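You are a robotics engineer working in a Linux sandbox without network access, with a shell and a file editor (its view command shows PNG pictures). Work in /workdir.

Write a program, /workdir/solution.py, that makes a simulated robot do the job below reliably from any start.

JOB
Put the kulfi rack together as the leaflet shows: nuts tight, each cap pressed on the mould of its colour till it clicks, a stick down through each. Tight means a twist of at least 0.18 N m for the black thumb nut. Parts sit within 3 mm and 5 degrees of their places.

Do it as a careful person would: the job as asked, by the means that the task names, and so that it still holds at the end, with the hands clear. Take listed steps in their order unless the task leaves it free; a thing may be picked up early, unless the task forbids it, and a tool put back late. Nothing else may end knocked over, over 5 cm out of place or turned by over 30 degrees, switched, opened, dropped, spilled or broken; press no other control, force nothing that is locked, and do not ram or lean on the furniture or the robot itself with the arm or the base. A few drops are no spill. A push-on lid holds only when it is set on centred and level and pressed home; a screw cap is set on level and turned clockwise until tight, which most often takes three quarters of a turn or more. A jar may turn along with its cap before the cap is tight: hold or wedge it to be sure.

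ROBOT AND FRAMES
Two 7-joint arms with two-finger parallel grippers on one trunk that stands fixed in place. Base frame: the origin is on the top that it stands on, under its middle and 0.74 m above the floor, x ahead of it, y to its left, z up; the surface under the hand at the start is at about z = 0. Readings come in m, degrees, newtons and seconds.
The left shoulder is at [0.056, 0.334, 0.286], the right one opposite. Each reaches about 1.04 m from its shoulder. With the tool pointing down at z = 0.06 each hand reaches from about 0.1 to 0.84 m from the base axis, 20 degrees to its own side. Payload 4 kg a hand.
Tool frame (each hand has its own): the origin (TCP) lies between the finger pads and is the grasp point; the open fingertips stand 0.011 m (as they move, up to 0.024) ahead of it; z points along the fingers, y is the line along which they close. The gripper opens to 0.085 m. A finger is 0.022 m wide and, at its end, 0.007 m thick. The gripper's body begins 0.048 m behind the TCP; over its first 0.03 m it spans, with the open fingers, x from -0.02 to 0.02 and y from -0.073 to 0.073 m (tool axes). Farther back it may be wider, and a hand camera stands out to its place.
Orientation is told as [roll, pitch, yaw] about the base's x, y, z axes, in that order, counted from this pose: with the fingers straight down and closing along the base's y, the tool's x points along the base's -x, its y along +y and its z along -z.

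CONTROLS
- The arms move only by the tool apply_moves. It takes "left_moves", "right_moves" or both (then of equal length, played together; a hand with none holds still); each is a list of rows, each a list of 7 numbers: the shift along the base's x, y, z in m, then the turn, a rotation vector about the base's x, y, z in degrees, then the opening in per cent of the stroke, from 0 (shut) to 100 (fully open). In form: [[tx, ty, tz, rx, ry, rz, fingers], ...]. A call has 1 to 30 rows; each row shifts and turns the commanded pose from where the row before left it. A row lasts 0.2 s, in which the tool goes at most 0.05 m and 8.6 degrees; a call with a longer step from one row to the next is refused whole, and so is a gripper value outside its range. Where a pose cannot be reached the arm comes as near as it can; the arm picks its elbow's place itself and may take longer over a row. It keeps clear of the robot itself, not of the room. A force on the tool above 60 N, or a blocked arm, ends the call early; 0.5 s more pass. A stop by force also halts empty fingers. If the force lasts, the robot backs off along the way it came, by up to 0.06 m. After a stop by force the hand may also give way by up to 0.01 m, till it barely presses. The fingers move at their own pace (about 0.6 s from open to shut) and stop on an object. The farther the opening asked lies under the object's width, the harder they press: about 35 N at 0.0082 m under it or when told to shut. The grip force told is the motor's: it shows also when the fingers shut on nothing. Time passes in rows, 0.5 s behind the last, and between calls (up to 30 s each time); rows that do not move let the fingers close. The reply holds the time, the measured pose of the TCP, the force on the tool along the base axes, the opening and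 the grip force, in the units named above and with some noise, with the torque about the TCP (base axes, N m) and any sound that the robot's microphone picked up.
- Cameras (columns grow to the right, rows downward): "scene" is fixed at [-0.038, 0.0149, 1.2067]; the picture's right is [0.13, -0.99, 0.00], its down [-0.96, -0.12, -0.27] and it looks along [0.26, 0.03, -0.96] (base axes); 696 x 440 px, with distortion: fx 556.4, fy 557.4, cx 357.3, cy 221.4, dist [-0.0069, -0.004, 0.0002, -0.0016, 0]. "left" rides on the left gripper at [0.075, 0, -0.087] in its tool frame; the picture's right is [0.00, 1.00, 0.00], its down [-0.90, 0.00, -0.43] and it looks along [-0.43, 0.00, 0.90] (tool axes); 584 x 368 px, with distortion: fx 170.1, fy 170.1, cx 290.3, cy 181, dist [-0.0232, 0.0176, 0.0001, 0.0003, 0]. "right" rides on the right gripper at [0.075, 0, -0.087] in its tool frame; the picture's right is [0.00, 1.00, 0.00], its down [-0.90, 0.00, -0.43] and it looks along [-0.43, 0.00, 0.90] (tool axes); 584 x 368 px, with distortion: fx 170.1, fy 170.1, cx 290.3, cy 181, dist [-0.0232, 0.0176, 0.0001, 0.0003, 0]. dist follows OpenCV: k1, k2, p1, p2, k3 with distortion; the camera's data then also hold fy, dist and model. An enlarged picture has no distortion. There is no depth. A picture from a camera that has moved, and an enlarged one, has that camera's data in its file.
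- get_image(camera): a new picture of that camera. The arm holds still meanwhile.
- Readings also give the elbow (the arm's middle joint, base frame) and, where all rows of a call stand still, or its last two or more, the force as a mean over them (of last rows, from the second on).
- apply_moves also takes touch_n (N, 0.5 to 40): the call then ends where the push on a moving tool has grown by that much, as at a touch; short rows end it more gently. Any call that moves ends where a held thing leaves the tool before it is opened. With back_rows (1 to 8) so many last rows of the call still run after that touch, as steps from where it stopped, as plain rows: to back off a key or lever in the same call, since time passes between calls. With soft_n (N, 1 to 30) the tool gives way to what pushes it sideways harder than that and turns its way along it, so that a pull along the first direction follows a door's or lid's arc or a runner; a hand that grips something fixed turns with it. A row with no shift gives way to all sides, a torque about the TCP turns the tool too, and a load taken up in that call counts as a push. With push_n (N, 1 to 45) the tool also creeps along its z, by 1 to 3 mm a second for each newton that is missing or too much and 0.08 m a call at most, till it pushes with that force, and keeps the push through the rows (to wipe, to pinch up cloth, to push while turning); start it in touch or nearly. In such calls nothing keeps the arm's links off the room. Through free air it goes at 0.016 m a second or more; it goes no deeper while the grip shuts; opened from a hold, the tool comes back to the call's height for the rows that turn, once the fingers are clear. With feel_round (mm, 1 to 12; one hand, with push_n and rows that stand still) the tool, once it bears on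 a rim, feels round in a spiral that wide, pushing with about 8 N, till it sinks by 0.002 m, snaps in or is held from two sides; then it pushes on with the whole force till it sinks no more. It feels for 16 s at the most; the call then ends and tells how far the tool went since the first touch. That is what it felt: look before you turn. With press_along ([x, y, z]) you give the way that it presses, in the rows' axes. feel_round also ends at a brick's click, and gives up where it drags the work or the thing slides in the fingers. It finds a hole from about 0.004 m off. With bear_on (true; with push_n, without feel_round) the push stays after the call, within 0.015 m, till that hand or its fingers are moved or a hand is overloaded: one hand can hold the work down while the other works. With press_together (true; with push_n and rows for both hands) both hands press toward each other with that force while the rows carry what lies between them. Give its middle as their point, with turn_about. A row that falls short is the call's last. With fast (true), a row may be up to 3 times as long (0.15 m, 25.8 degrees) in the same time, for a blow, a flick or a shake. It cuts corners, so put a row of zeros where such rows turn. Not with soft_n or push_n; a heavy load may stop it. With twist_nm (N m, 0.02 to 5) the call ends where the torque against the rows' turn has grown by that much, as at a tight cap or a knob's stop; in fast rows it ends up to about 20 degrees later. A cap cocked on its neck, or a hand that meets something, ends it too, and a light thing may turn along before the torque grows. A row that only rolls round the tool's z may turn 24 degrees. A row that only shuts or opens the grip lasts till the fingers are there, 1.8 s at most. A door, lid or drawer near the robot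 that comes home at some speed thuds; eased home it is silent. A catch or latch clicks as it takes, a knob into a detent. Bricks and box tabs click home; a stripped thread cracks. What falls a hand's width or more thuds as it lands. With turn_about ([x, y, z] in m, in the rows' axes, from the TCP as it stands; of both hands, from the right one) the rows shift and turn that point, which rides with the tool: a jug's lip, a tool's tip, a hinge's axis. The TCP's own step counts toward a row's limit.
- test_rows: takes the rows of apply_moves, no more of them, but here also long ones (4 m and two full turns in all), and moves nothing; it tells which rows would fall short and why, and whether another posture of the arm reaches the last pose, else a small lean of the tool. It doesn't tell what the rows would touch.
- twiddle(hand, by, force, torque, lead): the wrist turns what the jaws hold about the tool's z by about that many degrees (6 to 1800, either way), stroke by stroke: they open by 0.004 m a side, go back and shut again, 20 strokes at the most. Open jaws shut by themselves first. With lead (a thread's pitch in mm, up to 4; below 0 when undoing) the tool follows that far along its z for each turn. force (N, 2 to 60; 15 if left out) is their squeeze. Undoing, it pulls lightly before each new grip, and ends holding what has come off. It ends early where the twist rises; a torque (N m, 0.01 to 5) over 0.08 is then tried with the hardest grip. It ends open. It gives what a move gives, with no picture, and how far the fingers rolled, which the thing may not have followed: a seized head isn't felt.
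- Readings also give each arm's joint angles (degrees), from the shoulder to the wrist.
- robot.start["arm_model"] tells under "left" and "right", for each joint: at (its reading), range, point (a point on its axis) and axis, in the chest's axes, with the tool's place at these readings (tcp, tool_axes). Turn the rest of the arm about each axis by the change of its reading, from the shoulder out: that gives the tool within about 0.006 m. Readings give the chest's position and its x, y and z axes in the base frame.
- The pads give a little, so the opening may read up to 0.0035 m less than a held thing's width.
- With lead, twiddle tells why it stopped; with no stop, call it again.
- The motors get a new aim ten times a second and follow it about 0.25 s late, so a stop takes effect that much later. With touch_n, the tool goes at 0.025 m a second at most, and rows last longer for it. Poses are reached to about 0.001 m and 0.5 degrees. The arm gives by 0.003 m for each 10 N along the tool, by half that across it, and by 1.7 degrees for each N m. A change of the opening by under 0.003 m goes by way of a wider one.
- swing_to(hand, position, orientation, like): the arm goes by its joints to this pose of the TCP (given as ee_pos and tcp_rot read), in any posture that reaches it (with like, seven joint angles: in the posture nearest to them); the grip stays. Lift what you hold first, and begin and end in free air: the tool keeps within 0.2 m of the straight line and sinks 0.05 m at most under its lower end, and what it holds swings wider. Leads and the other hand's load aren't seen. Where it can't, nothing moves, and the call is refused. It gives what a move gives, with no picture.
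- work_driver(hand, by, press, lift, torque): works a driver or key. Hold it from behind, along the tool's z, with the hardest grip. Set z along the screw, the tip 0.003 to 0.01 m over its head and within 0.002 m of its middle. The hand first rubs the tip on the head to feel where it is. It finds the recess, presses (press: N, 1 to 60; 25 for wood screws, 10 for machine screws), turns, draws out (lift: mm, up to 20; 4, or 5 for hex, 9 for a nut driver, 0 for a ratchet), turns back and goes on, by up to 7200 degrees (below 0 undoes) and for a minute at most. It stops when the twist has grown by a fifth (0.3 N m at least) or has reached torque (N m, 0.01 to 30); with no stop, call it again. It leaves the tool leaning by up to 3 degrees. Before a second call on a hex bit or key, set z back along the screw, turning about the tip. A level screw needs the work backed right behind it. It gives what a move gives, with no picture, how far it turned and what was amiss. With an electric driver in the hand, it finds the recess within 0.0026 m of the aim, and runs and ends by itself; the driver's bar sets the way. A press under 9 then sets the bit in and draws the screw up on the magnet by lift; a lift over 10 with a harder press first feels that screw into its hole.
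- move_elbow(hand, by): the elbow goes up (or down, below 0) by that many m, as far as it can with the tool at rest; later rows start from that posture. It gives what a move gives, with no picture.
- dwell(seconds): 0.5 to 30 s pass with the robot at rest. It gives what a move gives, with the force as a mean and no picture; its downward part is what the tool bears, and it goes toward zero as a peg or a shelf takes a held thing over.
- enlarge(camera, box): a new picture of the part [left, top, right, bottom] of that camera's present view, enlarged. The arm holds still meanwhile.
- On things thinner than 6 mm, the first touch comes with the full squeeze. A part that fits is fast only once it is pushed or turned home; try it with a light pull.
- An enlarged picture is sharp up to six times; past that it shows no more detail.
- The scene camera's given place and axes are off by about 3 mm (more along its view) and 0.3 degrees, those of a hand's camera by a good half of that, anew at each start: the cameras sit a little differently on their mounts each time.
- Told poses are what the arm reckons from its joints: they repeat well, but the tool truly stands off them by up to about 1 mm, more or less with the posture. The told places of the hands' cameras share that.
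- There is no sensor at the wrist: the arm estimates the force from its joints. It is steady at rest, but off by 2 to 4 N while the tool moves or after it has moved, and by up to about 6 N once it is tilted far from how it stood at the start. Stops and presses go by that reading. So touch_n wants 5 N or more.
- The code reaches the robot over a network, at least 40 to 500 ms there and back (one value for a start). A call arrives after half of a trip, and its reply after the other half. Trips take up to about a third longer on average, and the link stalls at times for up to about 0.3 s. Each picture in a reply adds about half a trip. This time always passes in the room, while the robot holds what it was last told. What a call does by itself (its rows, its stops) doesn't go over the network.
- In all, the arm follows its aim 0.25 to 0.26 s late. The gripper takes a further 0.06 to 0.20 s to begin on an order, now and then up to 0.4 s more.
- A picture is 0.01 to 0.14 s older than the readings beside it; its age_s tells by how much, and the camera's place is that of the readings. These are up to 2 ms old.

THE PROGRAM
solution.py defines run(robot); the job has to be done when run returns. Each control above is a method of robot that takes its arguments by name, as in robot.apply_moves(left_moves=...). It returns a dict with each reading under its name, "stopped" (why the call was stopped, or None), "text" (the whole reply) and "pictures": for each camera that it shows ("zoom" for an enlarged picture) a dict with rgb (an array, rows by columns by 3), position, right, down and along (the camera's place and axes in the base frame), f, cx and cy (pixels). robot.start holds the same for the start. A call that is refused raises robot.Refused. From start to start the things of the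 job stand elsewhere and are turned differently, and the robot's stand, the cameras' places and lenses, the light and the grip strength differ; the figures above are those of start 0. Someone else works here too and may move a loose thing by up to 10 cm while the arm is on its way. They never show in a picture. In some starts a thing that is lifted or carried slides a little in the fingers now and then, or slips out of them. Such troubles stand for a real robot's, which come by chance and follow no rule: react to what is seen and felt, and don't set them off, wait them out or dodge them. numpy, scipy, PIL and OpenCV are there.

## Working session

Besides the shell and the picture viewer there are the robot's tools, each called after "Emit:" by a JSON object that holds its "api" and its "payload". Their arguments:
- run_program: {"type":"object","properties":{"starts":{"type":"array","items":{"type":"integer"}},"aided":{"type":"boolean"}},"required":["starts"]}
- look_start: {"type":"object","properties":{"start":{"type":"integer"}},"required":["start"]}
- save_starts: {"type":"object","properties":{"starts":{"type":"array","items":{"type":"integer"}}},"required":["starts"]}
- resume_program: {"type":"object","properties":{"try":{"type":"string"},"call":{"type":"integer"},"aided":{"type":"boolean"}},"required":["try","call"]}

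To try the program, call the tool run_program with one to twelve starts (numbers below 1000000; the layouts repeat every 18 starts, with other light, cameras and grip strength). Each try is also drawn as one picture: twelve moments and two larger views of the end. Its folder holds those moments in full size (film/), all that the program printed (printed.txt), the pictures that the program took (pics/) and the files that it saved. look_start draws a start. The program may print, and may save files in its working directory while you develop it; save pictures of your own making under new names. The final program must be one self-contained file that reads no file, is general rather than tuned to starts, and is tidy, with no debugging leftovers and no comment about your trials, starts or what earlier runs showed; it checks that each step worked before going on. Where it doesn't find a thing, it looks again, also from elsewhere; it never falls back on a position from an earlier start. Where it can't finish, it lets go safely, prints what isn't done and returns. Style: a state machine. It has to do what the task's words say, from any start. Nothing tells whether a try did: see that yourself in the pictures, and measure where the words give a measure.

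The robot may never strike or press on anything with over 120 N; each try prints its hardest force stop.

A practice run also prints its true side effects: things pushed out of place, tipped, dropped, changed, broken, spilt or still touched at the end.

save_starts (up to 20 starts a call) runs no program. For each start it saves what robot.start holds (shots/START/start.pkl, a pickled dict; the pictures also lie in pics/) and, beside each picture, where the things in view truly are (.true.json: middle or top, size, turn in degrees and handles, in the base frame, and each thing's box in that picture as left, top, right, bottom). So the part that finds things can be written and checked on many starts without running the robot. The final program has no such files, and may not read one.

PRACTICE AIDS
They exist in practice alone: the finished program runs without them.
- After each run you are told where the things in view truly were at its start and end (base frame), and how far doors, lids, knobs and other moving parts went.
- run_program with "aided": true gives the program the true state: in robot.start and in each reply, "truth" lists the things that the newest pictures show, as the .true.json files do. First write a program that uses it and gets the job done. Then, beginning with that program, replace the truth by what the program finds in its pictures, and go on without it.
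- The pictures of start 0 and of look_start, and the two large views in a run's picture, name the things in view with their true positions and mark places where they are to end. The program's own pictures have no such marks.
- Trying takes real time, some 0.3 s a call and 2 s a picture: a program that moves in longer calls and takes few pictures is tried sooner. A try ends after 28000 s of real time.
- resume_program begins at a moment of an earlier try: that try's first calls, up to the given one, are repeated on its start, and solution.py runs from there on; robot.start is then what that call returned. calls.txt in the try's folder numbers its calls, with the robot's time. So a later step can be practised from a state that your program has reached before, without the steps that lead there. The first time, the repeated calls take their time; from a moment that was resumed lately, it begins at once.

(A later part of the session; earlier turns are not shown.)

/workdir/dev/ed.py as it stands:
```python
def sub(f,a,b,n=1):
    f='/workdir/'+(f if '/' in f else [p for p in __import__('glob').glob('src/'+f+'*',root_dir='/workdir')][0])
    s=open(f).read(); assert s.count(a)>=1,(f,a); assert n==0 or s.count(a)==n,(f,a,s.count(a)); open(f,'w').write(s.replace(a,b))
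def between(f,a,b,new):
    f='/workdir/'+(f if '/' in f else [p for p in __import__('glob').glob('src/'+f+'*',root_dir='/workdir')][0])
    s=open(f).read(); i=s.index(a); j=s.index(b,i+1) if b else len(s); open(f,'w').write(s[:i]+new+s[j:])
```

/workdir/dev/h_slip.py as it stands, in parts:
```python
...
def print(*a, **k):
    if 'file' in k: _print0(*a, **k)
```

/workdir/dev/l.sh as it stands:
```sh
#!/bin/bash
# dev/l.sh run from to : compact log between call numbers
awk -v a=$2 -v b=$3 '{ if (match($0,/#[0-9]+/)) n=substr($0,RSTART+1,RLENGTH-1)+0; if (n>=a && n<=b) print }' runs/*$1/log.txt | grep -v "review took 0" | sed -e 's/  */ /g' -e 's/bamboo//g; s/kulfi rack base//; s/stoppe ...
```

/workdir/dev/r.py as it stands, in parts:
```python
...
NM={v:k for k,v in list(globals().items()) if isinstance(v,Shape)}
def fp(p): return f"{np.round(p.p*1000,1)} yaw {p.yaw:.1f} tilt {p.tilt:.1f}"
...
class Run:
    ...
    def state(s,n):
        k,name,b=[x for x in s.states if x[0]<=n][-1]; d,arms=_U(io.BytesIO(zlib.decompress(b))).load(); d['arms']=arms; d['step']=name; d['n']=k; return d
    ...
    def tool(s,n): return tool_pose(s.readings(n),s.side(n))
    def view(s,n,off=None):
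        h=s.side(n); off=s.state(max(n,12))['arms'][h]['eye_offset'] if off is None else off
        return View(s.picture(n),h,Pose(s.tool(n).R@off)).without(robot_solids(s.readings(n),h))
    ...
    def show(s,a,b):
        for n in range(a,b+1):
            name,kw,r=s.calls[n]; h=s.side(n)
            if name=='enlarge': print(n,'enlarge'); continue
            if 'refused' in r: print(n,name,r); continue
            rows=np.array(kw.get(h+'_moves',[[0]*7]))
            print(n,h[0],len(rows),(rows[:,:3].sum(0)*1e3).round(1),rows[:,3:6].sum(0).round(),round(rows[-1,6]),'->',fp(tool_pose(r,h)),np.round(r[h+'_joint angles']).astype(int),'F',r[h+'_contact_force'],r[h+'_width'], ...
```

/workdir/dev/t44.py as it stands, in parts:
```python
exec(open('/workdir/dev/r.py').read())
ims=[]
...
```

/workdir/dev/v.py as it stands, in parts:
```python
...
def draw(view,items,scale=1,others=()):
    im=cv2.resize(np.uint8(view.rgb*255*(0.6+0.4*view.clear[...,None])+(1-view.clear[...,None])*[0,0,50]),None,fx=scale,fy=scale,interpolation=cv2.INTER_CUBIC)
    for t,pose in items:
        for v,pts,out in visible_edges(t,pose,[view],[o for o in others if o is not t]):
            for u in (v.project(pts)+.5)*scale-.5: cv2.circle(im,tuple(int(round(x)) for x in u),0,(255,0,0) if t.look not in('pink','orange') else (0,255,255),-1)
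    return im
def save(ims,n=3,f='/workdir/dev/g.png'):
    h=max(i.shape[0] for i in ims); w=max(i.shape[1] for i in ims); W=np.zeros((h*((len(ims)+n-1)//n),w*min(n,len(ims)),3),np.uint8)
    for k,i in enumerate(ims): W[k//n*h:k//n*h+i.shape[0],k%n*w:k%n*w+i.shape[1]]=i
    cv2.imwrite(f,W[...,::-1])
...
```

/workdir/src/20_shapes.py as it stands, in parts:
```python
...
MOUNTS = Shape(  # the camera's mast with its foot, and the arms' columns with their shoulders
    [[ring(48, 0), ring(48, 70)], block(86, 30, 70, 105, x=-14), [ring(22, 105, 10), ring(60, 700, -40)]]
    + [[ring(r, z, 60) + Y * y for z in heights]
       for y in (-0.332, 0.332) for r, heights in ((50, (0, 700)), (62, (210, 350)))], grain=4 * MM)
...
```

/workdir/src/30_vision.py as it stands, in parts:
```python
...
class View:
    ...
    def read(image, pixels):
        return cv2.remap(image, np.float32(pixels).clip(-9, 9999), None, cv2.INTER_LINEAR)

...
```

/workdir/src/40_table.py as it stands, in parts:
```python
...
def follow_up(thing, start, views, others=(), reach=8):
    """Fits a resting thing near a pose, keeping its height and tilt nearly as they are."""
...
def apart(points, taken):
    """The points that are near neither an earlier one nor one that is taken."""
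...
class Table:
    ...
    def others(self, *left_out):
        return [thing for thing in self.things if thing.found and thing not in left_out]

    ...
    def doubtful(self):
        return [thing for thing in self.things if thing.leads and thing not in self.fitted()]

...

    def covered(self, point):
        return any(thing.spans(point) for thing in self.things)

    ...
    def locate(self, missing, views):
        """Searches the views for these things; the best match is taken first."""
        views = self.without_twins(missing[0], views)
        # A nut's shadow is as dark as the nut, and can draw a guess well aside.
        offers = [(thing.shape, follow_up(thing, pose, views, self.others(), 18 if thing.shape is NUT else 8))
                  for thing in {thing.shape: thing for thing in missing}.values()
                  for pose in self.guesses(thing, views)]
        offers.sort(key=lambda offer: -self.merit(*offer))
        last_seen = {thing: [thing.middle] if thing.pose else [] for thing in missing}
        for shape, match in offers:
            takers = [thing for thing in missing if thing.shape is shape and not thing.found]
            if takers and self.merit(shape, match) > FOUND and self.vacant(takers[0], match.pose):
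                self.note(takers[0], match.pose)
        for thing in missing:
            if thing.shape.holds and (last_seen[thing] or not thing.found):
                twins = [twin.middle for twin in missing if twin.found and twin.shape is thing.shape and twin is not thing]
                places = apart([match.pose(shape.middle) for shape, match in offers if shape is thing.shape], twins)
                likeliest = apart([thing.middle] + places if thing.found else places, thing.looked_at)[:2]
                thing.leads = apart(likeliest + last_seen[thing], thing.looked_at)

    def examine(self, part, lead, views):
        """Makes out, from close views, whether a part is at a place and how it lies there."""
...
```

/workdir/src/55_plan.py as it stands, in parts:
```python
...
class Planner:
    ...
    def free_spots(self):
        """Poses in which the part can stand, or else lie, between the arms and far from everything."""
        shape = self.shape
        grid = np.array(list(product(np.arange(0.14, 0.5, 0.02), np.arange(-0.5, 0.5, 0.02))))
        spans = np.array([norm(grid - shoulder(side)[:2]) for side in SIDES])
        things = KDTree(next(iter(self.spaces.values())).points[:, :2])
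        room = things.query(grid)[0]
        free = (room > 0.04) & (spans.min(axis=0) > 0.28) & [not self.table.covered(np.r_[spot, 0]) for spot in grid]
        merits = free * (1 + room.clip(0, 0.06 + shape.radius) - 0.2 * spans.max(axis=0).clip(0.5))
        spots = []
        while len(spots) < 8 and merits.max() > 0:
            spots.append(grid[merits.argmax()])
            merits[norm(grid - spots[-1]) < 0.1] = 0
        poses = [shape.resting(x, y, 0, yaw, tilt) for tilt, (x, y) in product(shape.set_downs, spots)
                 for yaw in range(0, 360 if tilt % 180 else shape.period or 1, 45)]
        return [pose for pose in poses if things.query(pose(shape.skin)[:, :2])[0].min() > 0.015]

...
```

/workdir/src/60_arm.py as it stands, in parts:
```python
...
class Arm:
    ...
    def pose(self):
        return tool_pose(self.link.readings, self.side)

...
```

```bash
cd /workdir && dev/l.sh 041_start63 520 558 230; cat > dev/t45.py <<'E'
# show recorded pictures: t45.py RUN ncols n...
exec(open('/workdir/dev/r.py').read())
R=Run(sys.argv[1]); ims=[]
for n in map(int,sys.argv[3:]):
    if n in R.pic: ims.append(cv2.putText(draw(R.view(n),[]),str(n),(5,20),0,.6,(255,0,0),2))
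save(ims,int(sys.argv[2]))
E
python dev/t45.py 041_start63 3 $(seq 535 558)
```

```text
 #520  {'push_n': 12, 'press_along': [0, 0, -1]} -> [349.5 -70.9 109.5] yaw -139.9 tilt 179.7 F [-1.6, -2.4, 11.7] w 0.0183 g 32.8 q3 -40.9  stop 
[998s #520] RELEASE orange cap
[1001s #522] VERIFY orange cap
[1001s #522] CHOOSE blue cap
 plan 2.1s right cost 0.2 w 0.018000000000000002 pick [196.4 -76.8 38.3] yaw -124.2 tilt 180.0 place [ 350.2 -129.3 107.9] yaw -139.7 tilt 179.9 spot None
[1001s #522] REACH blue cap
 #525 fit CAP blue (8, 8, 1) s 0.72 n 235 d [-0.4 -0.1 0.4] [196. -76.9 0.2] yaw -0.0 tilt 0.0 | blue mould cap err [-1. -0.9 0.2] tilt 0
 #525 fit CAP blue (10, 10, 10) s 0.55 n 235 d [-2.1 -2.5 -5. ] [194.1 -79.5 -5.1] yaw 0.2 tilt 2.0 | blue mould cap err [-2.6 -3.3 -5.1] tilt 0
 #526  {'touch_n': 12} -> [196.3 -76.6 64.3] yaw -124.2 tilt 179.6 F [0.0, 0.2, 0.2] w 0.0343 g 0.1 q3 -36.7  stop 
 #527 fit CAP blue (8, 8, 1) s 0.69 n 208 d [ 0.1 -0.3 0.3] [196.1 -77.2 0.5] yaw -0.0 tilt 0.0 | blue mould cap err [-0.9 -1.2 0.5] tilt 0
 #527 fit CAP blue (10, 10, 10) s 0.70 n 208 d [ 0.1 -0.2 0.6] [196. -77.1 0.9] yaw -0.1 tilt 0.3 | blue mould cap err [-0.9 -1.1 0.9] tilt 0
 #529  {'touch_n': 7} -> [196.3 -77.4 38.3] yaw -124.2 tilt 179.8 F [-0.3, -0.6, -0.2] w 0.0343 g 0.1 q3 -29.5  stop 
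[1011s #530] GRASP blue cap
[1013s #532] CARRY blue cap
[1016s #533] AIM blue cap
 #534 fit CAP blue (4, 2.5, 1) s 0.59 n 157 d [ 0.7 -0.2 0.1] [ 349.5 -128.7 129.5] yaw -139.3 tilt 0.2 | blue mould cap err [-1.5 -1.7 0.5] tilt 1
 #534 fit CAP blue (12, 2.5, 14) s 0.59 n 157 d [ 0.8 -0.1 0.3] [ 349.6 -128.7 129.6] yaw -139.3 tilt 0.2 | blue mould cap err [-1.4 -1.7 0.6] tilt 1
 #535 fit RACK bright (8, 8, 3) s 0.68 n 313 d [-0.4 -0.3 0. ] [349.4 -42.5 -0.5] yaw -89.9 tilt 0.1 |  err [-1.5 -1.5 -0.2] tilt 0
 #536  {'touch_n': 12} -> [ 350.1 -129.2 133.9] yaw -139.9 tilt 179.6 F [-0.6, 0.3, -1.3] w 0.0179 g 26.9 q3 -44.9  stop 
 #537 fit CAP blue (4, 2.5, 1) s 0.56 n 154 d [ 0.3 -0.3 0.1] [ 351.1 -129.4 95.2] yaw -139.8 tilt 0.4 | blue mould cap err [-0.9 -1.5 0.2] tilt 0
 #537 fit CAP blue (12, 2.5, 14) s 0.53 n 154 d [-1.6 -1.9 3.8] [ 351.2 -129.3 99.1] yaw -139.8 tilt 13.0 | blue mould cap err [-2.8 -3.1 3.8] tilt 0
 #538 fit RACK bright (8, 8, 3) s 0.69 n 297 d [ 0.4 -0.2 -0.2] [349.8 -42.7 -0.7] yaw -89.9 tilt 0.1 |  err [-1.1 -1.7 -0.4] tilt 0
[1019s #538] INSERT blue cap
 #540  {'touch_n': 7} -> [ 351. -128.8 111.7] yaw -139.3 tilt 179.6 F [0.7, 1.1, 0.0] w 0.0179 g 26.6 q3 -41.7  stop STOP
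[1022s #540] PRESS blue cap
 #541  {'push_n': 12, 'press_along': [0, 0, -1]} -> [ 351. -128.1 110.7] yaw -139.3 tilt 179.4 F [0.0, 1.7, 11.7] w 0.0179 g 26.6 q3 -41.4  stop 
 #542  {'push_n': 20, 'press_along': [0, 0, -1]} -> [ 351.7 -127.5 109.6] yaw -139.5 tilt 179.6 F [1.2, 1.0, 17.6] w 0.0179 g 26.7 q3 -41.2  stop 
 #543  {'push_n': 30, 'press_along': [0, 0, -1]} -> [ 351.7 -127.3 109.3] yaw -139.7 tilt 179.2 F [-0.9, -0.7, 29.1] w 0.0179 g 26.7 q3 -40.8  stop 
[1026s #543] RELEASE blue cap
[1029s #545] VERIFY blue cap
 #547 fit RACK bright (8, 8, 3) s 0.68 n 297 d [-0.1 0.3 0.2] [349.7 -42.4 -0.5] yaw -89.9 tilt 0.1 |  err [-1.2 -1.4 -0.3] tilt 0
 #547 fit CAP blue (8, 8, 1) s 0.48 n 235 d [-1.6 -1.2 0.2] [ 348.4 -130.7 69.6] yaw -89.9 tilt 0.1 | blue mould cap err [-3.5 -3.7 -3.4] tilt 5
 #547 fit CAP blue (10, 10, 10) s 0.71 n 235 d [0.8 1.3 4. ] [ 350.5 -129.2 73.5] yaw -89.9 tilt 5.0 | blue mould cap err [-1.1 -1.2 0.4] tilt 5
 !! SETBACK the blue cap does not sit in its place {'left': [-64.7, 14.9, 1.2, 104.2, -0.4, 60.6, 0.9], 'right': [-0.3, 24.6, -46.0, 115.8, 23.4, 49.0, -18.5]}
[1029s #547] RECOVER blue cap
[1031s #550] CHOOSE blue cap
[1031s #550] INSPECT blue cap
 #558 examine 4v lead [ 351. -128. 85.] 15s NOTHING
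[1038s #558] CHOOSE blue cap
[1038s #558] SURVEY blue cap
```

View /workdir/dev/g.png

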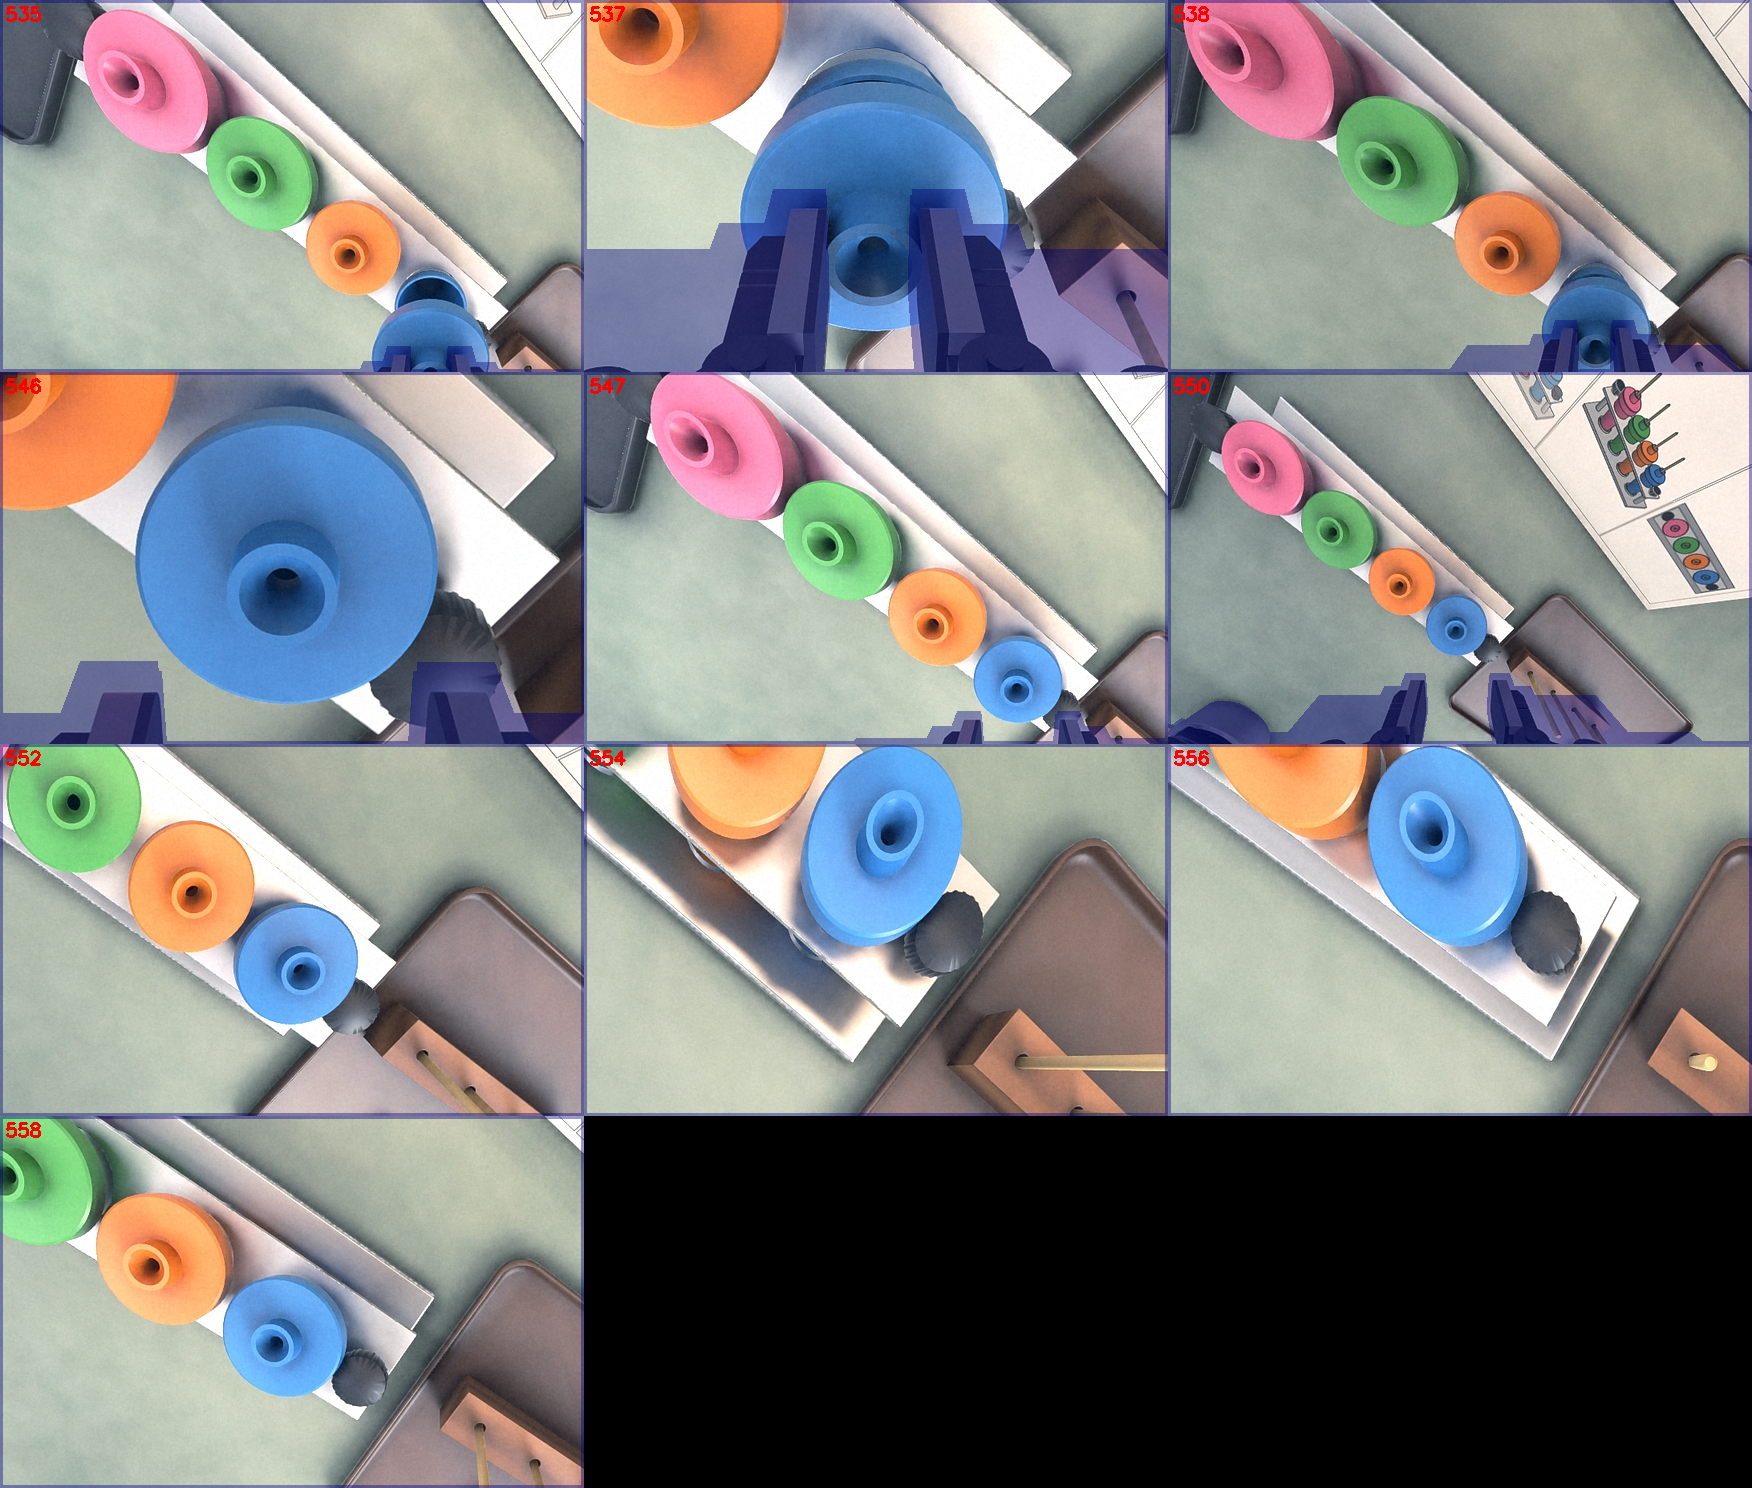

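```bash
cd /workdir && cat > dev/t46.py <<'E'
# replay one examine: t46.py RUN n(end call) 
exec(open('/workdir/dev/r.py').read())
def case(R,n):
    st=R.state(n-1); tb=st['table']; part=tb.doubtful()[0]; lead=part.leads.pop(0); part.looked_at.append(lead)
    ns=[k for k in R.pic if st['n']<k<=n and np.ptp(np.reshape(R.calls[k][1]['box'],(2,2))[:,0])>66]
    return tb,part,lead,ns,[R.view(k) for k in ns]
if sys.argv[1:]:
    R=Run(sys.argv[1]); tb,part,lead,ns,V=case(R,int(sys.argv[2])); print(ns,NM[part.shape],lead,part.found,part.pose and fp(part.pose))
    _l=likelier; M=[]
    def likelier(a,b,m): print('rest',fp(a.pose),a.support,a.shown,'free',fp(b.pose),b.support,b.shown); M.extend([a,b]); return _l(a,b,m)
    if part.pose: print('own',follow_up(part,part.pose,V,tb.others(part)))
    print(tb.examine(part,lead,V))
    save([draw(v,[(part,m.pose) for m in M]) for v in V],2)
E
python dev/t46.py 041_start63 558; python dev/t46.py 041_start70 144
```

```text
[552, 554, 556, 558] CAP [ 0.3509 -0.1282  0.0854] True [ 350.5 -129.2   73.5] yaw -89.9 tilt 5.0
own Match(pose=<__main__.Pose object at 0x7fea2406b230>, support=np.float64(0.6420695926770075), shown=929)
rest [ 349.7 -128.6   82.7] yaw -179.9 tilt 180.0 0.5106865774139794 1038 free [ 351.4 -128.4   82.6] yaw -179.9 tilt 167.6 0.41944209614947536 1052
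False
[138, 140, 142, 144] NUT [ 0.4647 -0.6561  0.009 ] True [ 464.7 -656.1   -0. ] yaw 0.0 tilt 0.0
own Match(pose=<__main__.Pose object at 0x7f9bde207b90>, support=np.float64(0.3814082823840342), shown=400)
rest [ 465. -655.    0.] yaw -45.3 tilt 0.0 0.37731071221017515 400 free [ 461.5 -652.1    3.5] yaw -45.3 tilt 29.6 0.4438868178569927 416
False
```

View /workdir/dev/g.png

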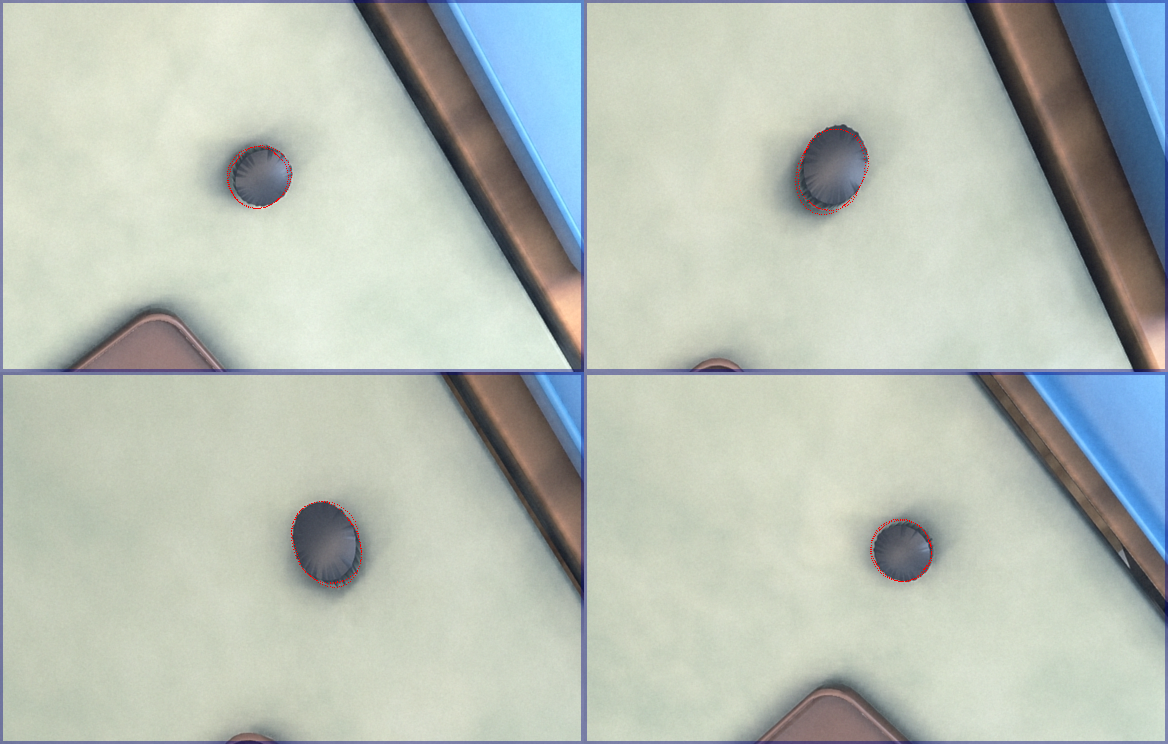

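```bash
cd /workdir && grep pads runs/041_start70/log.txt | cut -c1-120; cat > dev/t47.py <<'E'
import sys; A=sys.argv[1:]; sys.argv=sys.argv[:1]
exec(open('/workdir/dev/t46.py').read())
R=Run(A[0]); tb,part,lead,ns,V=case(R,int(A[1]))
for n,v in zip(ns,V):
    m=follow_up(part,part.pose,[v]); print(n,fp(R.tool(n)),fp(m.pose),m.support,v.f)
E
python dev/t47.py 041_start70 144; grep -c examine runs/03[2-9]*/log.txt runs/04*/log.txt | grep -v ":0" | tr '\n' ' '
```

```text
      #4 fit pads dark (6, 6, 6) s 0.44 n 322 d [-0.  -0.4 -0.2] [-0.  -0.4 -0.2] yaw -0.0 tilt 0.0 | no truth near
      #8 fit pads dark (6, 6, 6) s 0.50 n 322 d [ 0.3 -1.5 -1.4] [ 0.3 -1.5 -1.4] yaw 0.0 tilt 0.0 | no truth near
138 [ 506.3 -598.1  239.5] yaw 141.4 tilt 179.9 [ 464.6 -656.9   -0. ] yaw -0.0 tilt 0.0 0.5639277901425858 696.2
140 [ 394.4 -509.6  240.5] yaw 140.9 tilt 179.9 [ 465.4 -656.4   -0. ] yaw -0.0 tilt 0.0 0.554076136267326 626.0
142 [ 306.5 -620.7  239.6] yaw 141.5 tilt 179.8 [ 464.8 -655.4   -0.1] yaw 0.0 tilt 0.0 0.5665405298319393 625.5
144 [ 417.8 -708.9  239.4] yaw 141.5 tilt 179.6 [ 463.9 -655.7   -0.1] yaw -0.0 tilt 0.0 0.6162077787441376 694.3
runs/032_start21/log.txt:3 runs/032_start22/log.txt:2 runs/032_start23/log.txt:1 runs/032_start24/log.txt:26 runs/032_start29/log.txt:19 runs/032_start33/log.txt:24 runs/032_start34/log.txt:2 runs/033_start21/log.txt:8 runs/033_start22/log.txt:12 runs/033_start23/log.txt:27 runs/033_start30/log.txt:36 runs/033_start34/log.txt:11 runs/033_start35/log.txt:19 runs/034_start42/log.txt:2 runs/034_start44/log.txt:2 runs/034_start45/log.txt:1 runs/034_start47/log.txt:3 runs/035_start48/log.txt:1 runs/035_start49/log.txt:3 runs/035_start50/log.txt:2 runs/035_start52/log.txt:1 runs/035_start53/log.txt:3 runs/035_start55/log.txt:2 runs/035_start56/log.txt:1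 runs/035_start57/log.txt:12 runs/035_start59/log.txt:5 runs/037_start60/log.txt:2 runs/037_start61/log.txt:2 runs/037_start64/log.txt:1 runs/037_start65/log.txt:6 runs/037_start67/log.txt:1 runs/037_start68/log.txt:1 runs/040_start74/log.txt:1 runs/040_start76/log.txt:6 runs/040_start77/log.txt:1 runs/041_start55/log.txt:3 runs/041_start59/log.txt:10 runs/041_start62/log.txt:12 runs/041_start63/log.txt:37 runs/041_start66/log.txt:11 runs/041_start69/log.txt:12 runs/041_start70/log.txt:20 
```

```bash
cd /workdir && dev/l.sh 041_start70 882 905 220; python - <<'E'
exec(open('/workdir/dev/r.py').read())
R=Run('041_start70'); R.show(890,904)
ims=[]
for run,ns in (('041_start70',(880,899,905)),('041_start59',(689,691)),('041_start63',(672,)),('041_start66',(768,770))):
    R=Run(run)
    for n in ns:
        n=min(R.pic,key=lambda k:abs(k-n)); ims.append(cv2.putText(draw(R.view(n),[]),run[-2:]+' '+str(n),(5,20),0,.6,(255,0,0),2))
save(ims,3)
E
```

```text
 #882 examine 4v lead [ 218. -241. 2.] 14s mid [ 224. -217. 51.] tilt 89 |  stick err [-0.8 1.5 -4.4] tilt 90
[1835s #882] CHOOSE stick for the blue cap
 plan 70.3s left cost 3.9 w 0.005 pick [ 180.4 -183.9 65.3] yaw 142.5 tilt 179.2 place [320. 515. 25.5] yaw 90.0 tilt 180.0 spot [320. 395. 2.4] yaw 90.0 tilt 90.0
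[1835s #882] REACH stick for the blue cap
 #888 fit STICK  (8, 8, 1) s 0.68 n 215 d [ 0.2 -1.4 0. ] [ 275.5 -259.1 51.7] yaw -38.3 tilt 91.0 |  stick err [-0.6 0.1 -4.4] tilt 90
 #889  {'touch_n': 12} -> [ 182.2 -184.7 99.9] yaw 141.8 tilt 179.0 F [0.5, 0.5, 0.8] w 0.0207 g 0.1 q3 -39.6  stop 
 #890 fit STICK  (8, 8, 1) s 0.68 n 214 d [ 0.3 -0.1 0. ] [ 275.8 -259.3 52. ] yaw -38.3 tilt 91.1 |  stick err [-0.2 0. -4.3] tilt 90
 #892  {'touch_n': 7} -> [ 181. -184.9 64.6] yaw 141.3 tilt 178.7 F [1.4, -0.8, 1.0] w 0.0207 g 0.0 q3 -37.1  stop 
 #894  {'touch_n': 7} -> [ 181.9 -184.5 60.5] yaw 141.9 tilt 178.7 F [0.0, -0.3, 0.6] w 0.0207 g 0.1 q3 -38.3  stop 
[1889s #894] GRASP stick for the blue cap
[1892s #896] CARRY stick for the blue cap
 #898 move_elbow -> [320.1 515.2 155. ] yaw 90.2 tilt 179.9 F [0.4, -0.4, 1.1] w 0.0043 g 23.6 q3 -7.3  stop 
[1901s #898] SET_DOWN stick for the blue cap
 #899 fit STICK  (0.5, 2.5, 0.5) s 0.73 n 186 d [-0.1 -0. -0. ] [320.3 395.1 143.9] yaw 90.1 tilt 90.1 |  stick err [ 0.2 -0.9 -5.2] tilt 89
 #900  {'touch_n': 12} -> [319.6 514.9 40.9] yaw 90.2 tilt 179.9 F [1.4, -0.3, 0.6] w 0.0043 g 23.2 q3 -3.4  stop 
 #901  {'touch_n': 7} -> [319.1 515.1 24.4] yaw 90.2 tilt 179.9 F [0.8, -1.6, 0.5] w 0.0043 g 24.1 q3 -2.9  stop 
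[1910s #901] RELEASE stick for the blue cap
 #902  {} -> [319.3 515.2 24.5] yaw 90.2 tilt 179.9 F [0.8, -1.4, 0.4] w 0.0207 g 0.0 q3 -2.9 heard thud stop 
 #903  {} -> [318.9 515.1 124.9] yaw 90.2 tilt 179.8 F [-0.1, 0.5, -0.4] w 0.0207 g 0.1 q3 -7.0 heard thud stop 
[1913s #903] CHOOSE stick for the blue cap
[1913s #903] INSPECT stick for the blue cap
890 enlarge
891 l 1 [-0.8 -0.  -9.8] [ 0. -0. -0.] 25 -> [ 181.1 -185.    90.2] yaw 141.3 tilt 178.6 [ 56  49 -39  86  36  57 -66] F [0.3, -1.9, 0.2] 0.0207 
892 l 7 [  0.    0.  -25.1] [0. 0. 0.] 25 -> [ 181.  -184.9   64.6] yaw 141.3 tilt 178.7 [ 56  51 -37  88  37  54 -67] F [1.4, -0.8, 1.0] 0.0207 
893 l 1 [0.4 0.2 0.5] [-0.  0.  0.] 25 -> [ 181.2 -184.7   65.9] yaw 141.9 tilt 178.7 [ 56  50 -37  87  37  54 -67] F [0.4, -0.7, 0.7] 0.0207 
894 l 5 [ 0.   0.  -4.8] [0. 0. 0.] 25 -> [ 181.9 -184.5   60.5] yaw 141.9 tilt 178.7 [ 56  51 -38  88  38  54 -68] F [0.0, -0.3, 0.6] 0.0207 
895 l 1 [0. 0. 0.] [0. 0. 0.] 0 -> [ 181.2 -185.    60.9] yaw 141.8 tilt 178.9 [ 55  51 -39  88  38  54 -68] F [-0.7, -0.9, 0.3] 0.0043 
896 l 4 [ 0.2  0.3 64.2] [ 0. -0. -0.] 0 -> [ 182.3 -184.9  125.1] yaw 141.8 tilt 178.9 [ 54  46 -41  84  34  61 -64] F [0.1, -0.7, 0.5] 0.0043 
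897 l 16 [137.5 699.9  30.4] [  1.   1. -52.] 0 -> [320.1 515.2 155. ] yaw 90.2 tilt 179.9 [-89  49 -89 121  53  70  66] F [0.4, -0.7, 0.2] 0.0043 
898 l 1 [0. 0. 0.] [0 0 0] 0 -> [320.1 515.2 155. ] yaw 90.2 tilt 179.9 [-42  15  -7 122   3  43 123] F [0.4, -0.4, 1.1] 0.0043 
899 enlarge
900 l 12 [  -0.1   -0.1 -114.5] [ 0. -0. -0.] 0 -> [319.6 514.9  40.9] yaw 90.2 tilt 179.9 [-38  31  -3 130   5  20 120] F [1.4, -0.3, 0.6] 0.0043 
901 l 4 [  0.    0.  -16.4] [0. 0. 0.] 0 -> [319.1 515.1  24.4] yaw 90.2 tilt 179.9 [-38  34  -3 130   6  16 120] F [0.8, -1.6, 0.5] 0.0043 
902 l 1 [0. 0. 0.] [0. 0. 0.] 25 -> [319.3 515.2  24.5] yaw 90.2 tilt 179.9 [-38  34  -3 130   6  16 120] F [0.8, -1.4, 0.4] 0.0207 ['heard: thud']
903 l 3 [ 0.   0.  99.9] [0. 0. 0.] 25 -> [318.9 515.1 124.9] yaw 90.2 tilt 179.8 [-42  18  -7 125   4  37 122] F [-0.1, 0.5, -0.4] 0.0207 ['heard: thud']
904 l 15 [-34.8   6.4 115.1] [ -0.   0. 116.] 100 -> [284.9 521.1 240.5] yaw -153.7 tilt 179.9 [-30   3  11 117  -1  60  15] F [0.1, -0.8, -0.2] 0.0846 
```

View /workdir/dev/g.png

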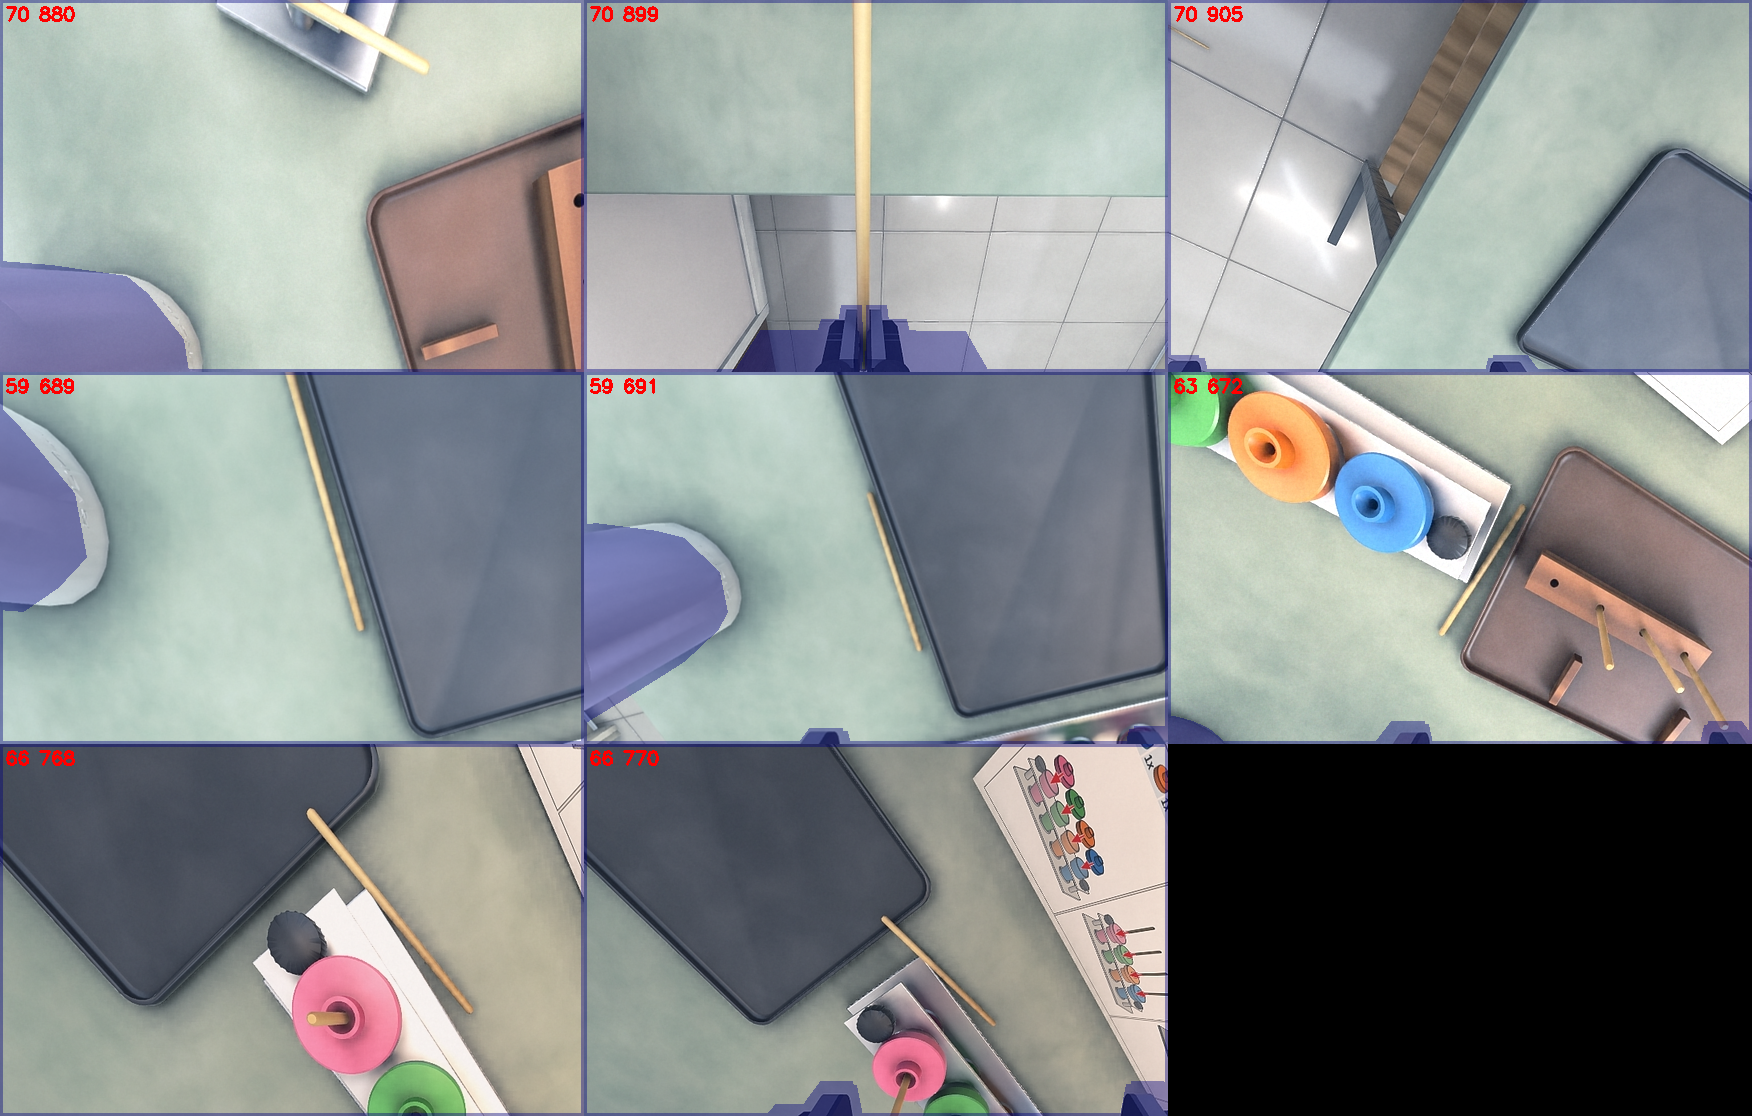

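```bash
cd /workdir && mkdir -p /tmp/bak && cp -r src /tmp/bak/src_041 && python - <<'E'
exec(open('dev/ed.py').read())
sub('55',"""        grid = np.array(list(product(np.arange(0.14, 0.5, 0.02), np.arange(-0.5, 0.5, 0.02))))
""","""        right, left = self.table.breadth() + np.array([1, -1]) * (shape.radius + 0.03)
        grid = np.array(list(product(np.arange(0.14, 0.5, 0.02), np.arange(right, left, 0.02))))
""")
sub('40',"""    def covered(self, point):
""","""    def breadth(self):
        \"\"\"The least and the greatest y that the table is known to reach, from the trays and columns that stand on it.\"\"\"
        y = np.vstack([MOUNTS.corners] + [tray.pose(tray.shape.corners) for tray in self.trays if tray.found])[:, 1]
        return y.min(), y.max()

    def covered(self, point):
""")
sub('40',"""                likeliest = apart([thing.middle] + places if thing.found else places, thing.looked_at)[:2]
                thing.leads = apart(likeliest + last_seen[thing], thing.looked_at)
""","""                fresh = apart(apart(places, thing.looked_at)[:2] + last_seen[thing], thing.looked_at)
                thing.leads = apart([thing.middle] + fresh, []) if thing.found else fresh
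""")
E
cat dev/p2.py; sed -n 1,40p dev/p5.py
```

```text
# planner on random fallen parts: p2.py kind seed0 n
import sys; A=sys.argv[1:]; sys.argv=sys.argv[:1]
exec(open('/workdir/dev/p1.py').read())
def fp(p): return f"{np.round(p.p*1000)} yaw {p.yaw:.0f} tilt {p.tilt:.0f}"
def case(kind,seed):
    rng=np.random.default_rng(seed); k=int(rng.integers(18)); tb=table_of(k)
    idx=rng.choice([i for i,s in enumerate(tb.seats) if NM[s.shape]==kind])
    for i,seat in enumerate(tb.seats):
        goal=tb.goal(seat); part=sorted(tb.loose_for(seat),key=lambda p:norm(p.pose.p-goal.p))[0]
        if i==idx: break
        tb.fill(seat,part)
    sh=part.shape; P=np.vstack([MOUNTS.skin]+[t.pose(t.shape.skin) for t in tb.others(part)]); tree=KDTree(P[P[:,2]<.1,:2])
    while 1:
        c=part.pose.p+(goal.p-part.pose.p)*np.clip(rng.uniform(-.3,1.2),0,1)+rng.normal(0,.05,3)
        pose=sh.resting(c[0],c[1],tb.floor(c),rng.uniform(0,360) if not sh.period else part.pose.yaw+rng.normal(0,25),rng.choice(sh.tilts[sh is STICK:]))
        if tree.query(pose(sh.skin)[:,:2])[0].min()>.002 and not tb.rack.spans(c) and not tb.groups[0][0].spans(c) and c[0]>0: break
    part.pose=pose; return k,tb,seat,part
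def solve(tb,seat,part):
    s=''; goal=tb.goal(seat)
    for _ in range(5):
        m=Planner(tb,part,[]).move_to(goal)
        if not m: return False,s+' NONE'
        s+=f" {m.side[0]}{m.lean}:{180-m.pick.tilt:.0f}/{180-m.place.tilt:.0f}c{m.cost:.0f}"
        if not m.spot: return True,s
        part.pose=m.spot; s+=f'>t{m.spot.tilt:.0f}'
    return False,s+' LOOP'
def plot(tb,part,pose):
    im=np.full((400,640,3),255,np.uint8); px=lambda P:np.c_[320-P[:,1]*450,370-P[:,0]*450].astype(int)
    for u in px(np.vstack([MOUNTS.skin]+[t.pose(t.shape.skin) for t in tb.others(part)])): cv2.circle(im,tuple(map(int,u)),0,(90,90,90))
    for u in px(pose(part.shape.skin)): cv2.circle(im,tuple(map(int,u)),1,(255,0,0),-1)
    return im
if __name__=='__main__' and A:
    ims=[]
    for seed in (range(int(A[1]),int(A[1])+int(A[2])) if A[1]!='l' else map(int,A[2:])):
        k,tb,seat,part=case(A[0],seed); t0=time.time(); p0=part.pose; ok,s=solve(tb,seat,part)
        print(A[0],seed,'L',k,np.round(p0(part.shape.middle)[:2]*1e3),f'h{heading(p0.axis):.0f} t{p0.tilt:.0f}',s,f'{time.time()-t0:.0f}s',flush=True)
        if not ok: ims.append(cv2.putText(plot(tb,part,p0),f'{seed} {seat.name}',(5,20),0,.6,(0,0,255)))
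    if ims: save(ims[:9],3,f'/workdir/dev/g_{A[0]}.png')
# nominal planner on new layouts (things of layout k, stand of layout j, rack of layout i): p5.py seeds...
import sys; B=sys.argv[1:]; sys.argv=sys.argv[:1]
exec(open('/workdir/dev/p2.py').read().split("if __name__=='__main__' and A")[0])
def stand(tb): return np.r_[np.round((tb.trays[0].pose.p[:2]-(.34,.284))/.05)*.05,0]
def layout(seed):
    rng=np.random.default_rng(seed); feet=KDTree(MOUNTS.skin[MOUNTS.skin[:,2]<.11,:2])
    while 1:
        k,j=rng.integers(18,size=2); tb=table_of(k); d=stand(table_of(j))-stand(tb)
        for t in tb.things: t.pose=t.pose.shifted(d)
        def clear(t,gap):
            pts=t.pose(t.shape.skin)[:,:2]
            return feet.query(pts)[0].min()>.008 and min(norm(t.pose.p[:2]-c) for c in [(0,0),(.06,.332),(.06,-.332)])>.06 and (gap is None or KDTree(np.vstack([o.pose(o.shape.skin) for o in tb.others(t)])[:,:2]).query(pts)[0].min()>gap and not tb.groups[0][0].spans(t.middle))
        # a new place for the rack
        old=tb.rack.pose
        for _ in range(30):
            tb.rack.pose=flat(*(old.p[:2]+rng.normal(0,.04,2)),0,old.yaw+rng.normal(0,20))
            if clear(tb.rack,.012) and not any(tb.rack.spans(o.middle) for o in tb.others(tb.rack)): break
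        else: tb.rack.pose=old
        for t in tb.things:
            if t.shape in (NUT,MOULD,CAP):
                old=t.pose
                for _ in range(30):
                    c=old.p+np.r_[rng.normal(0,.04,2),0]; t.pose=flat(c[0],c[1],tb.floor(c))
                    if clear(t,.012) and not tb.rack.spans(c) and not tb.groups[1][1].spans(c) and c[0]<tb.wall()-.08 and c[0]>-.02 and abs(c[1])<.75 and all(norm(o.pose.p-t.pose.p)>.075 for o in tb.others(t) if o.shape in (NUT,MOULD,CAP)): break
                else: t.pose=old
        if all(clear(t,None) for t in tb.things): return tb,k,j
if __name__=='__main__' and B:
  for seed in map(int,B):
    tb,k,j=layout(seed); out=[]; t0=time.time(); bad=False
    for seat in tb.seats:
        goal=tb.goal(seat)
        for part in sorted(tb.loose_for(seat),key=lambda p:norm(p.pose.p-goal.p)):
            p0=part.pose; ok,s=solve(tb,seat,part)
            if ok: break
        if not ok: bad=True; out.append(f'[{seat.name} {np.round(p0.p[:2]*1e3)}->{np.round(goal.p[:2]*1e3)}{s}]')
        elif '>' in s or seat.shape is GUIDE: out.append(NM[seat.shape][0]+s)
        tb.fill(seat,part)
    print(seed,'BAD' if bad else 'ok',k,j,f'{time.time()-t0:.0f}s',' '.join(out),flush=True)
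```

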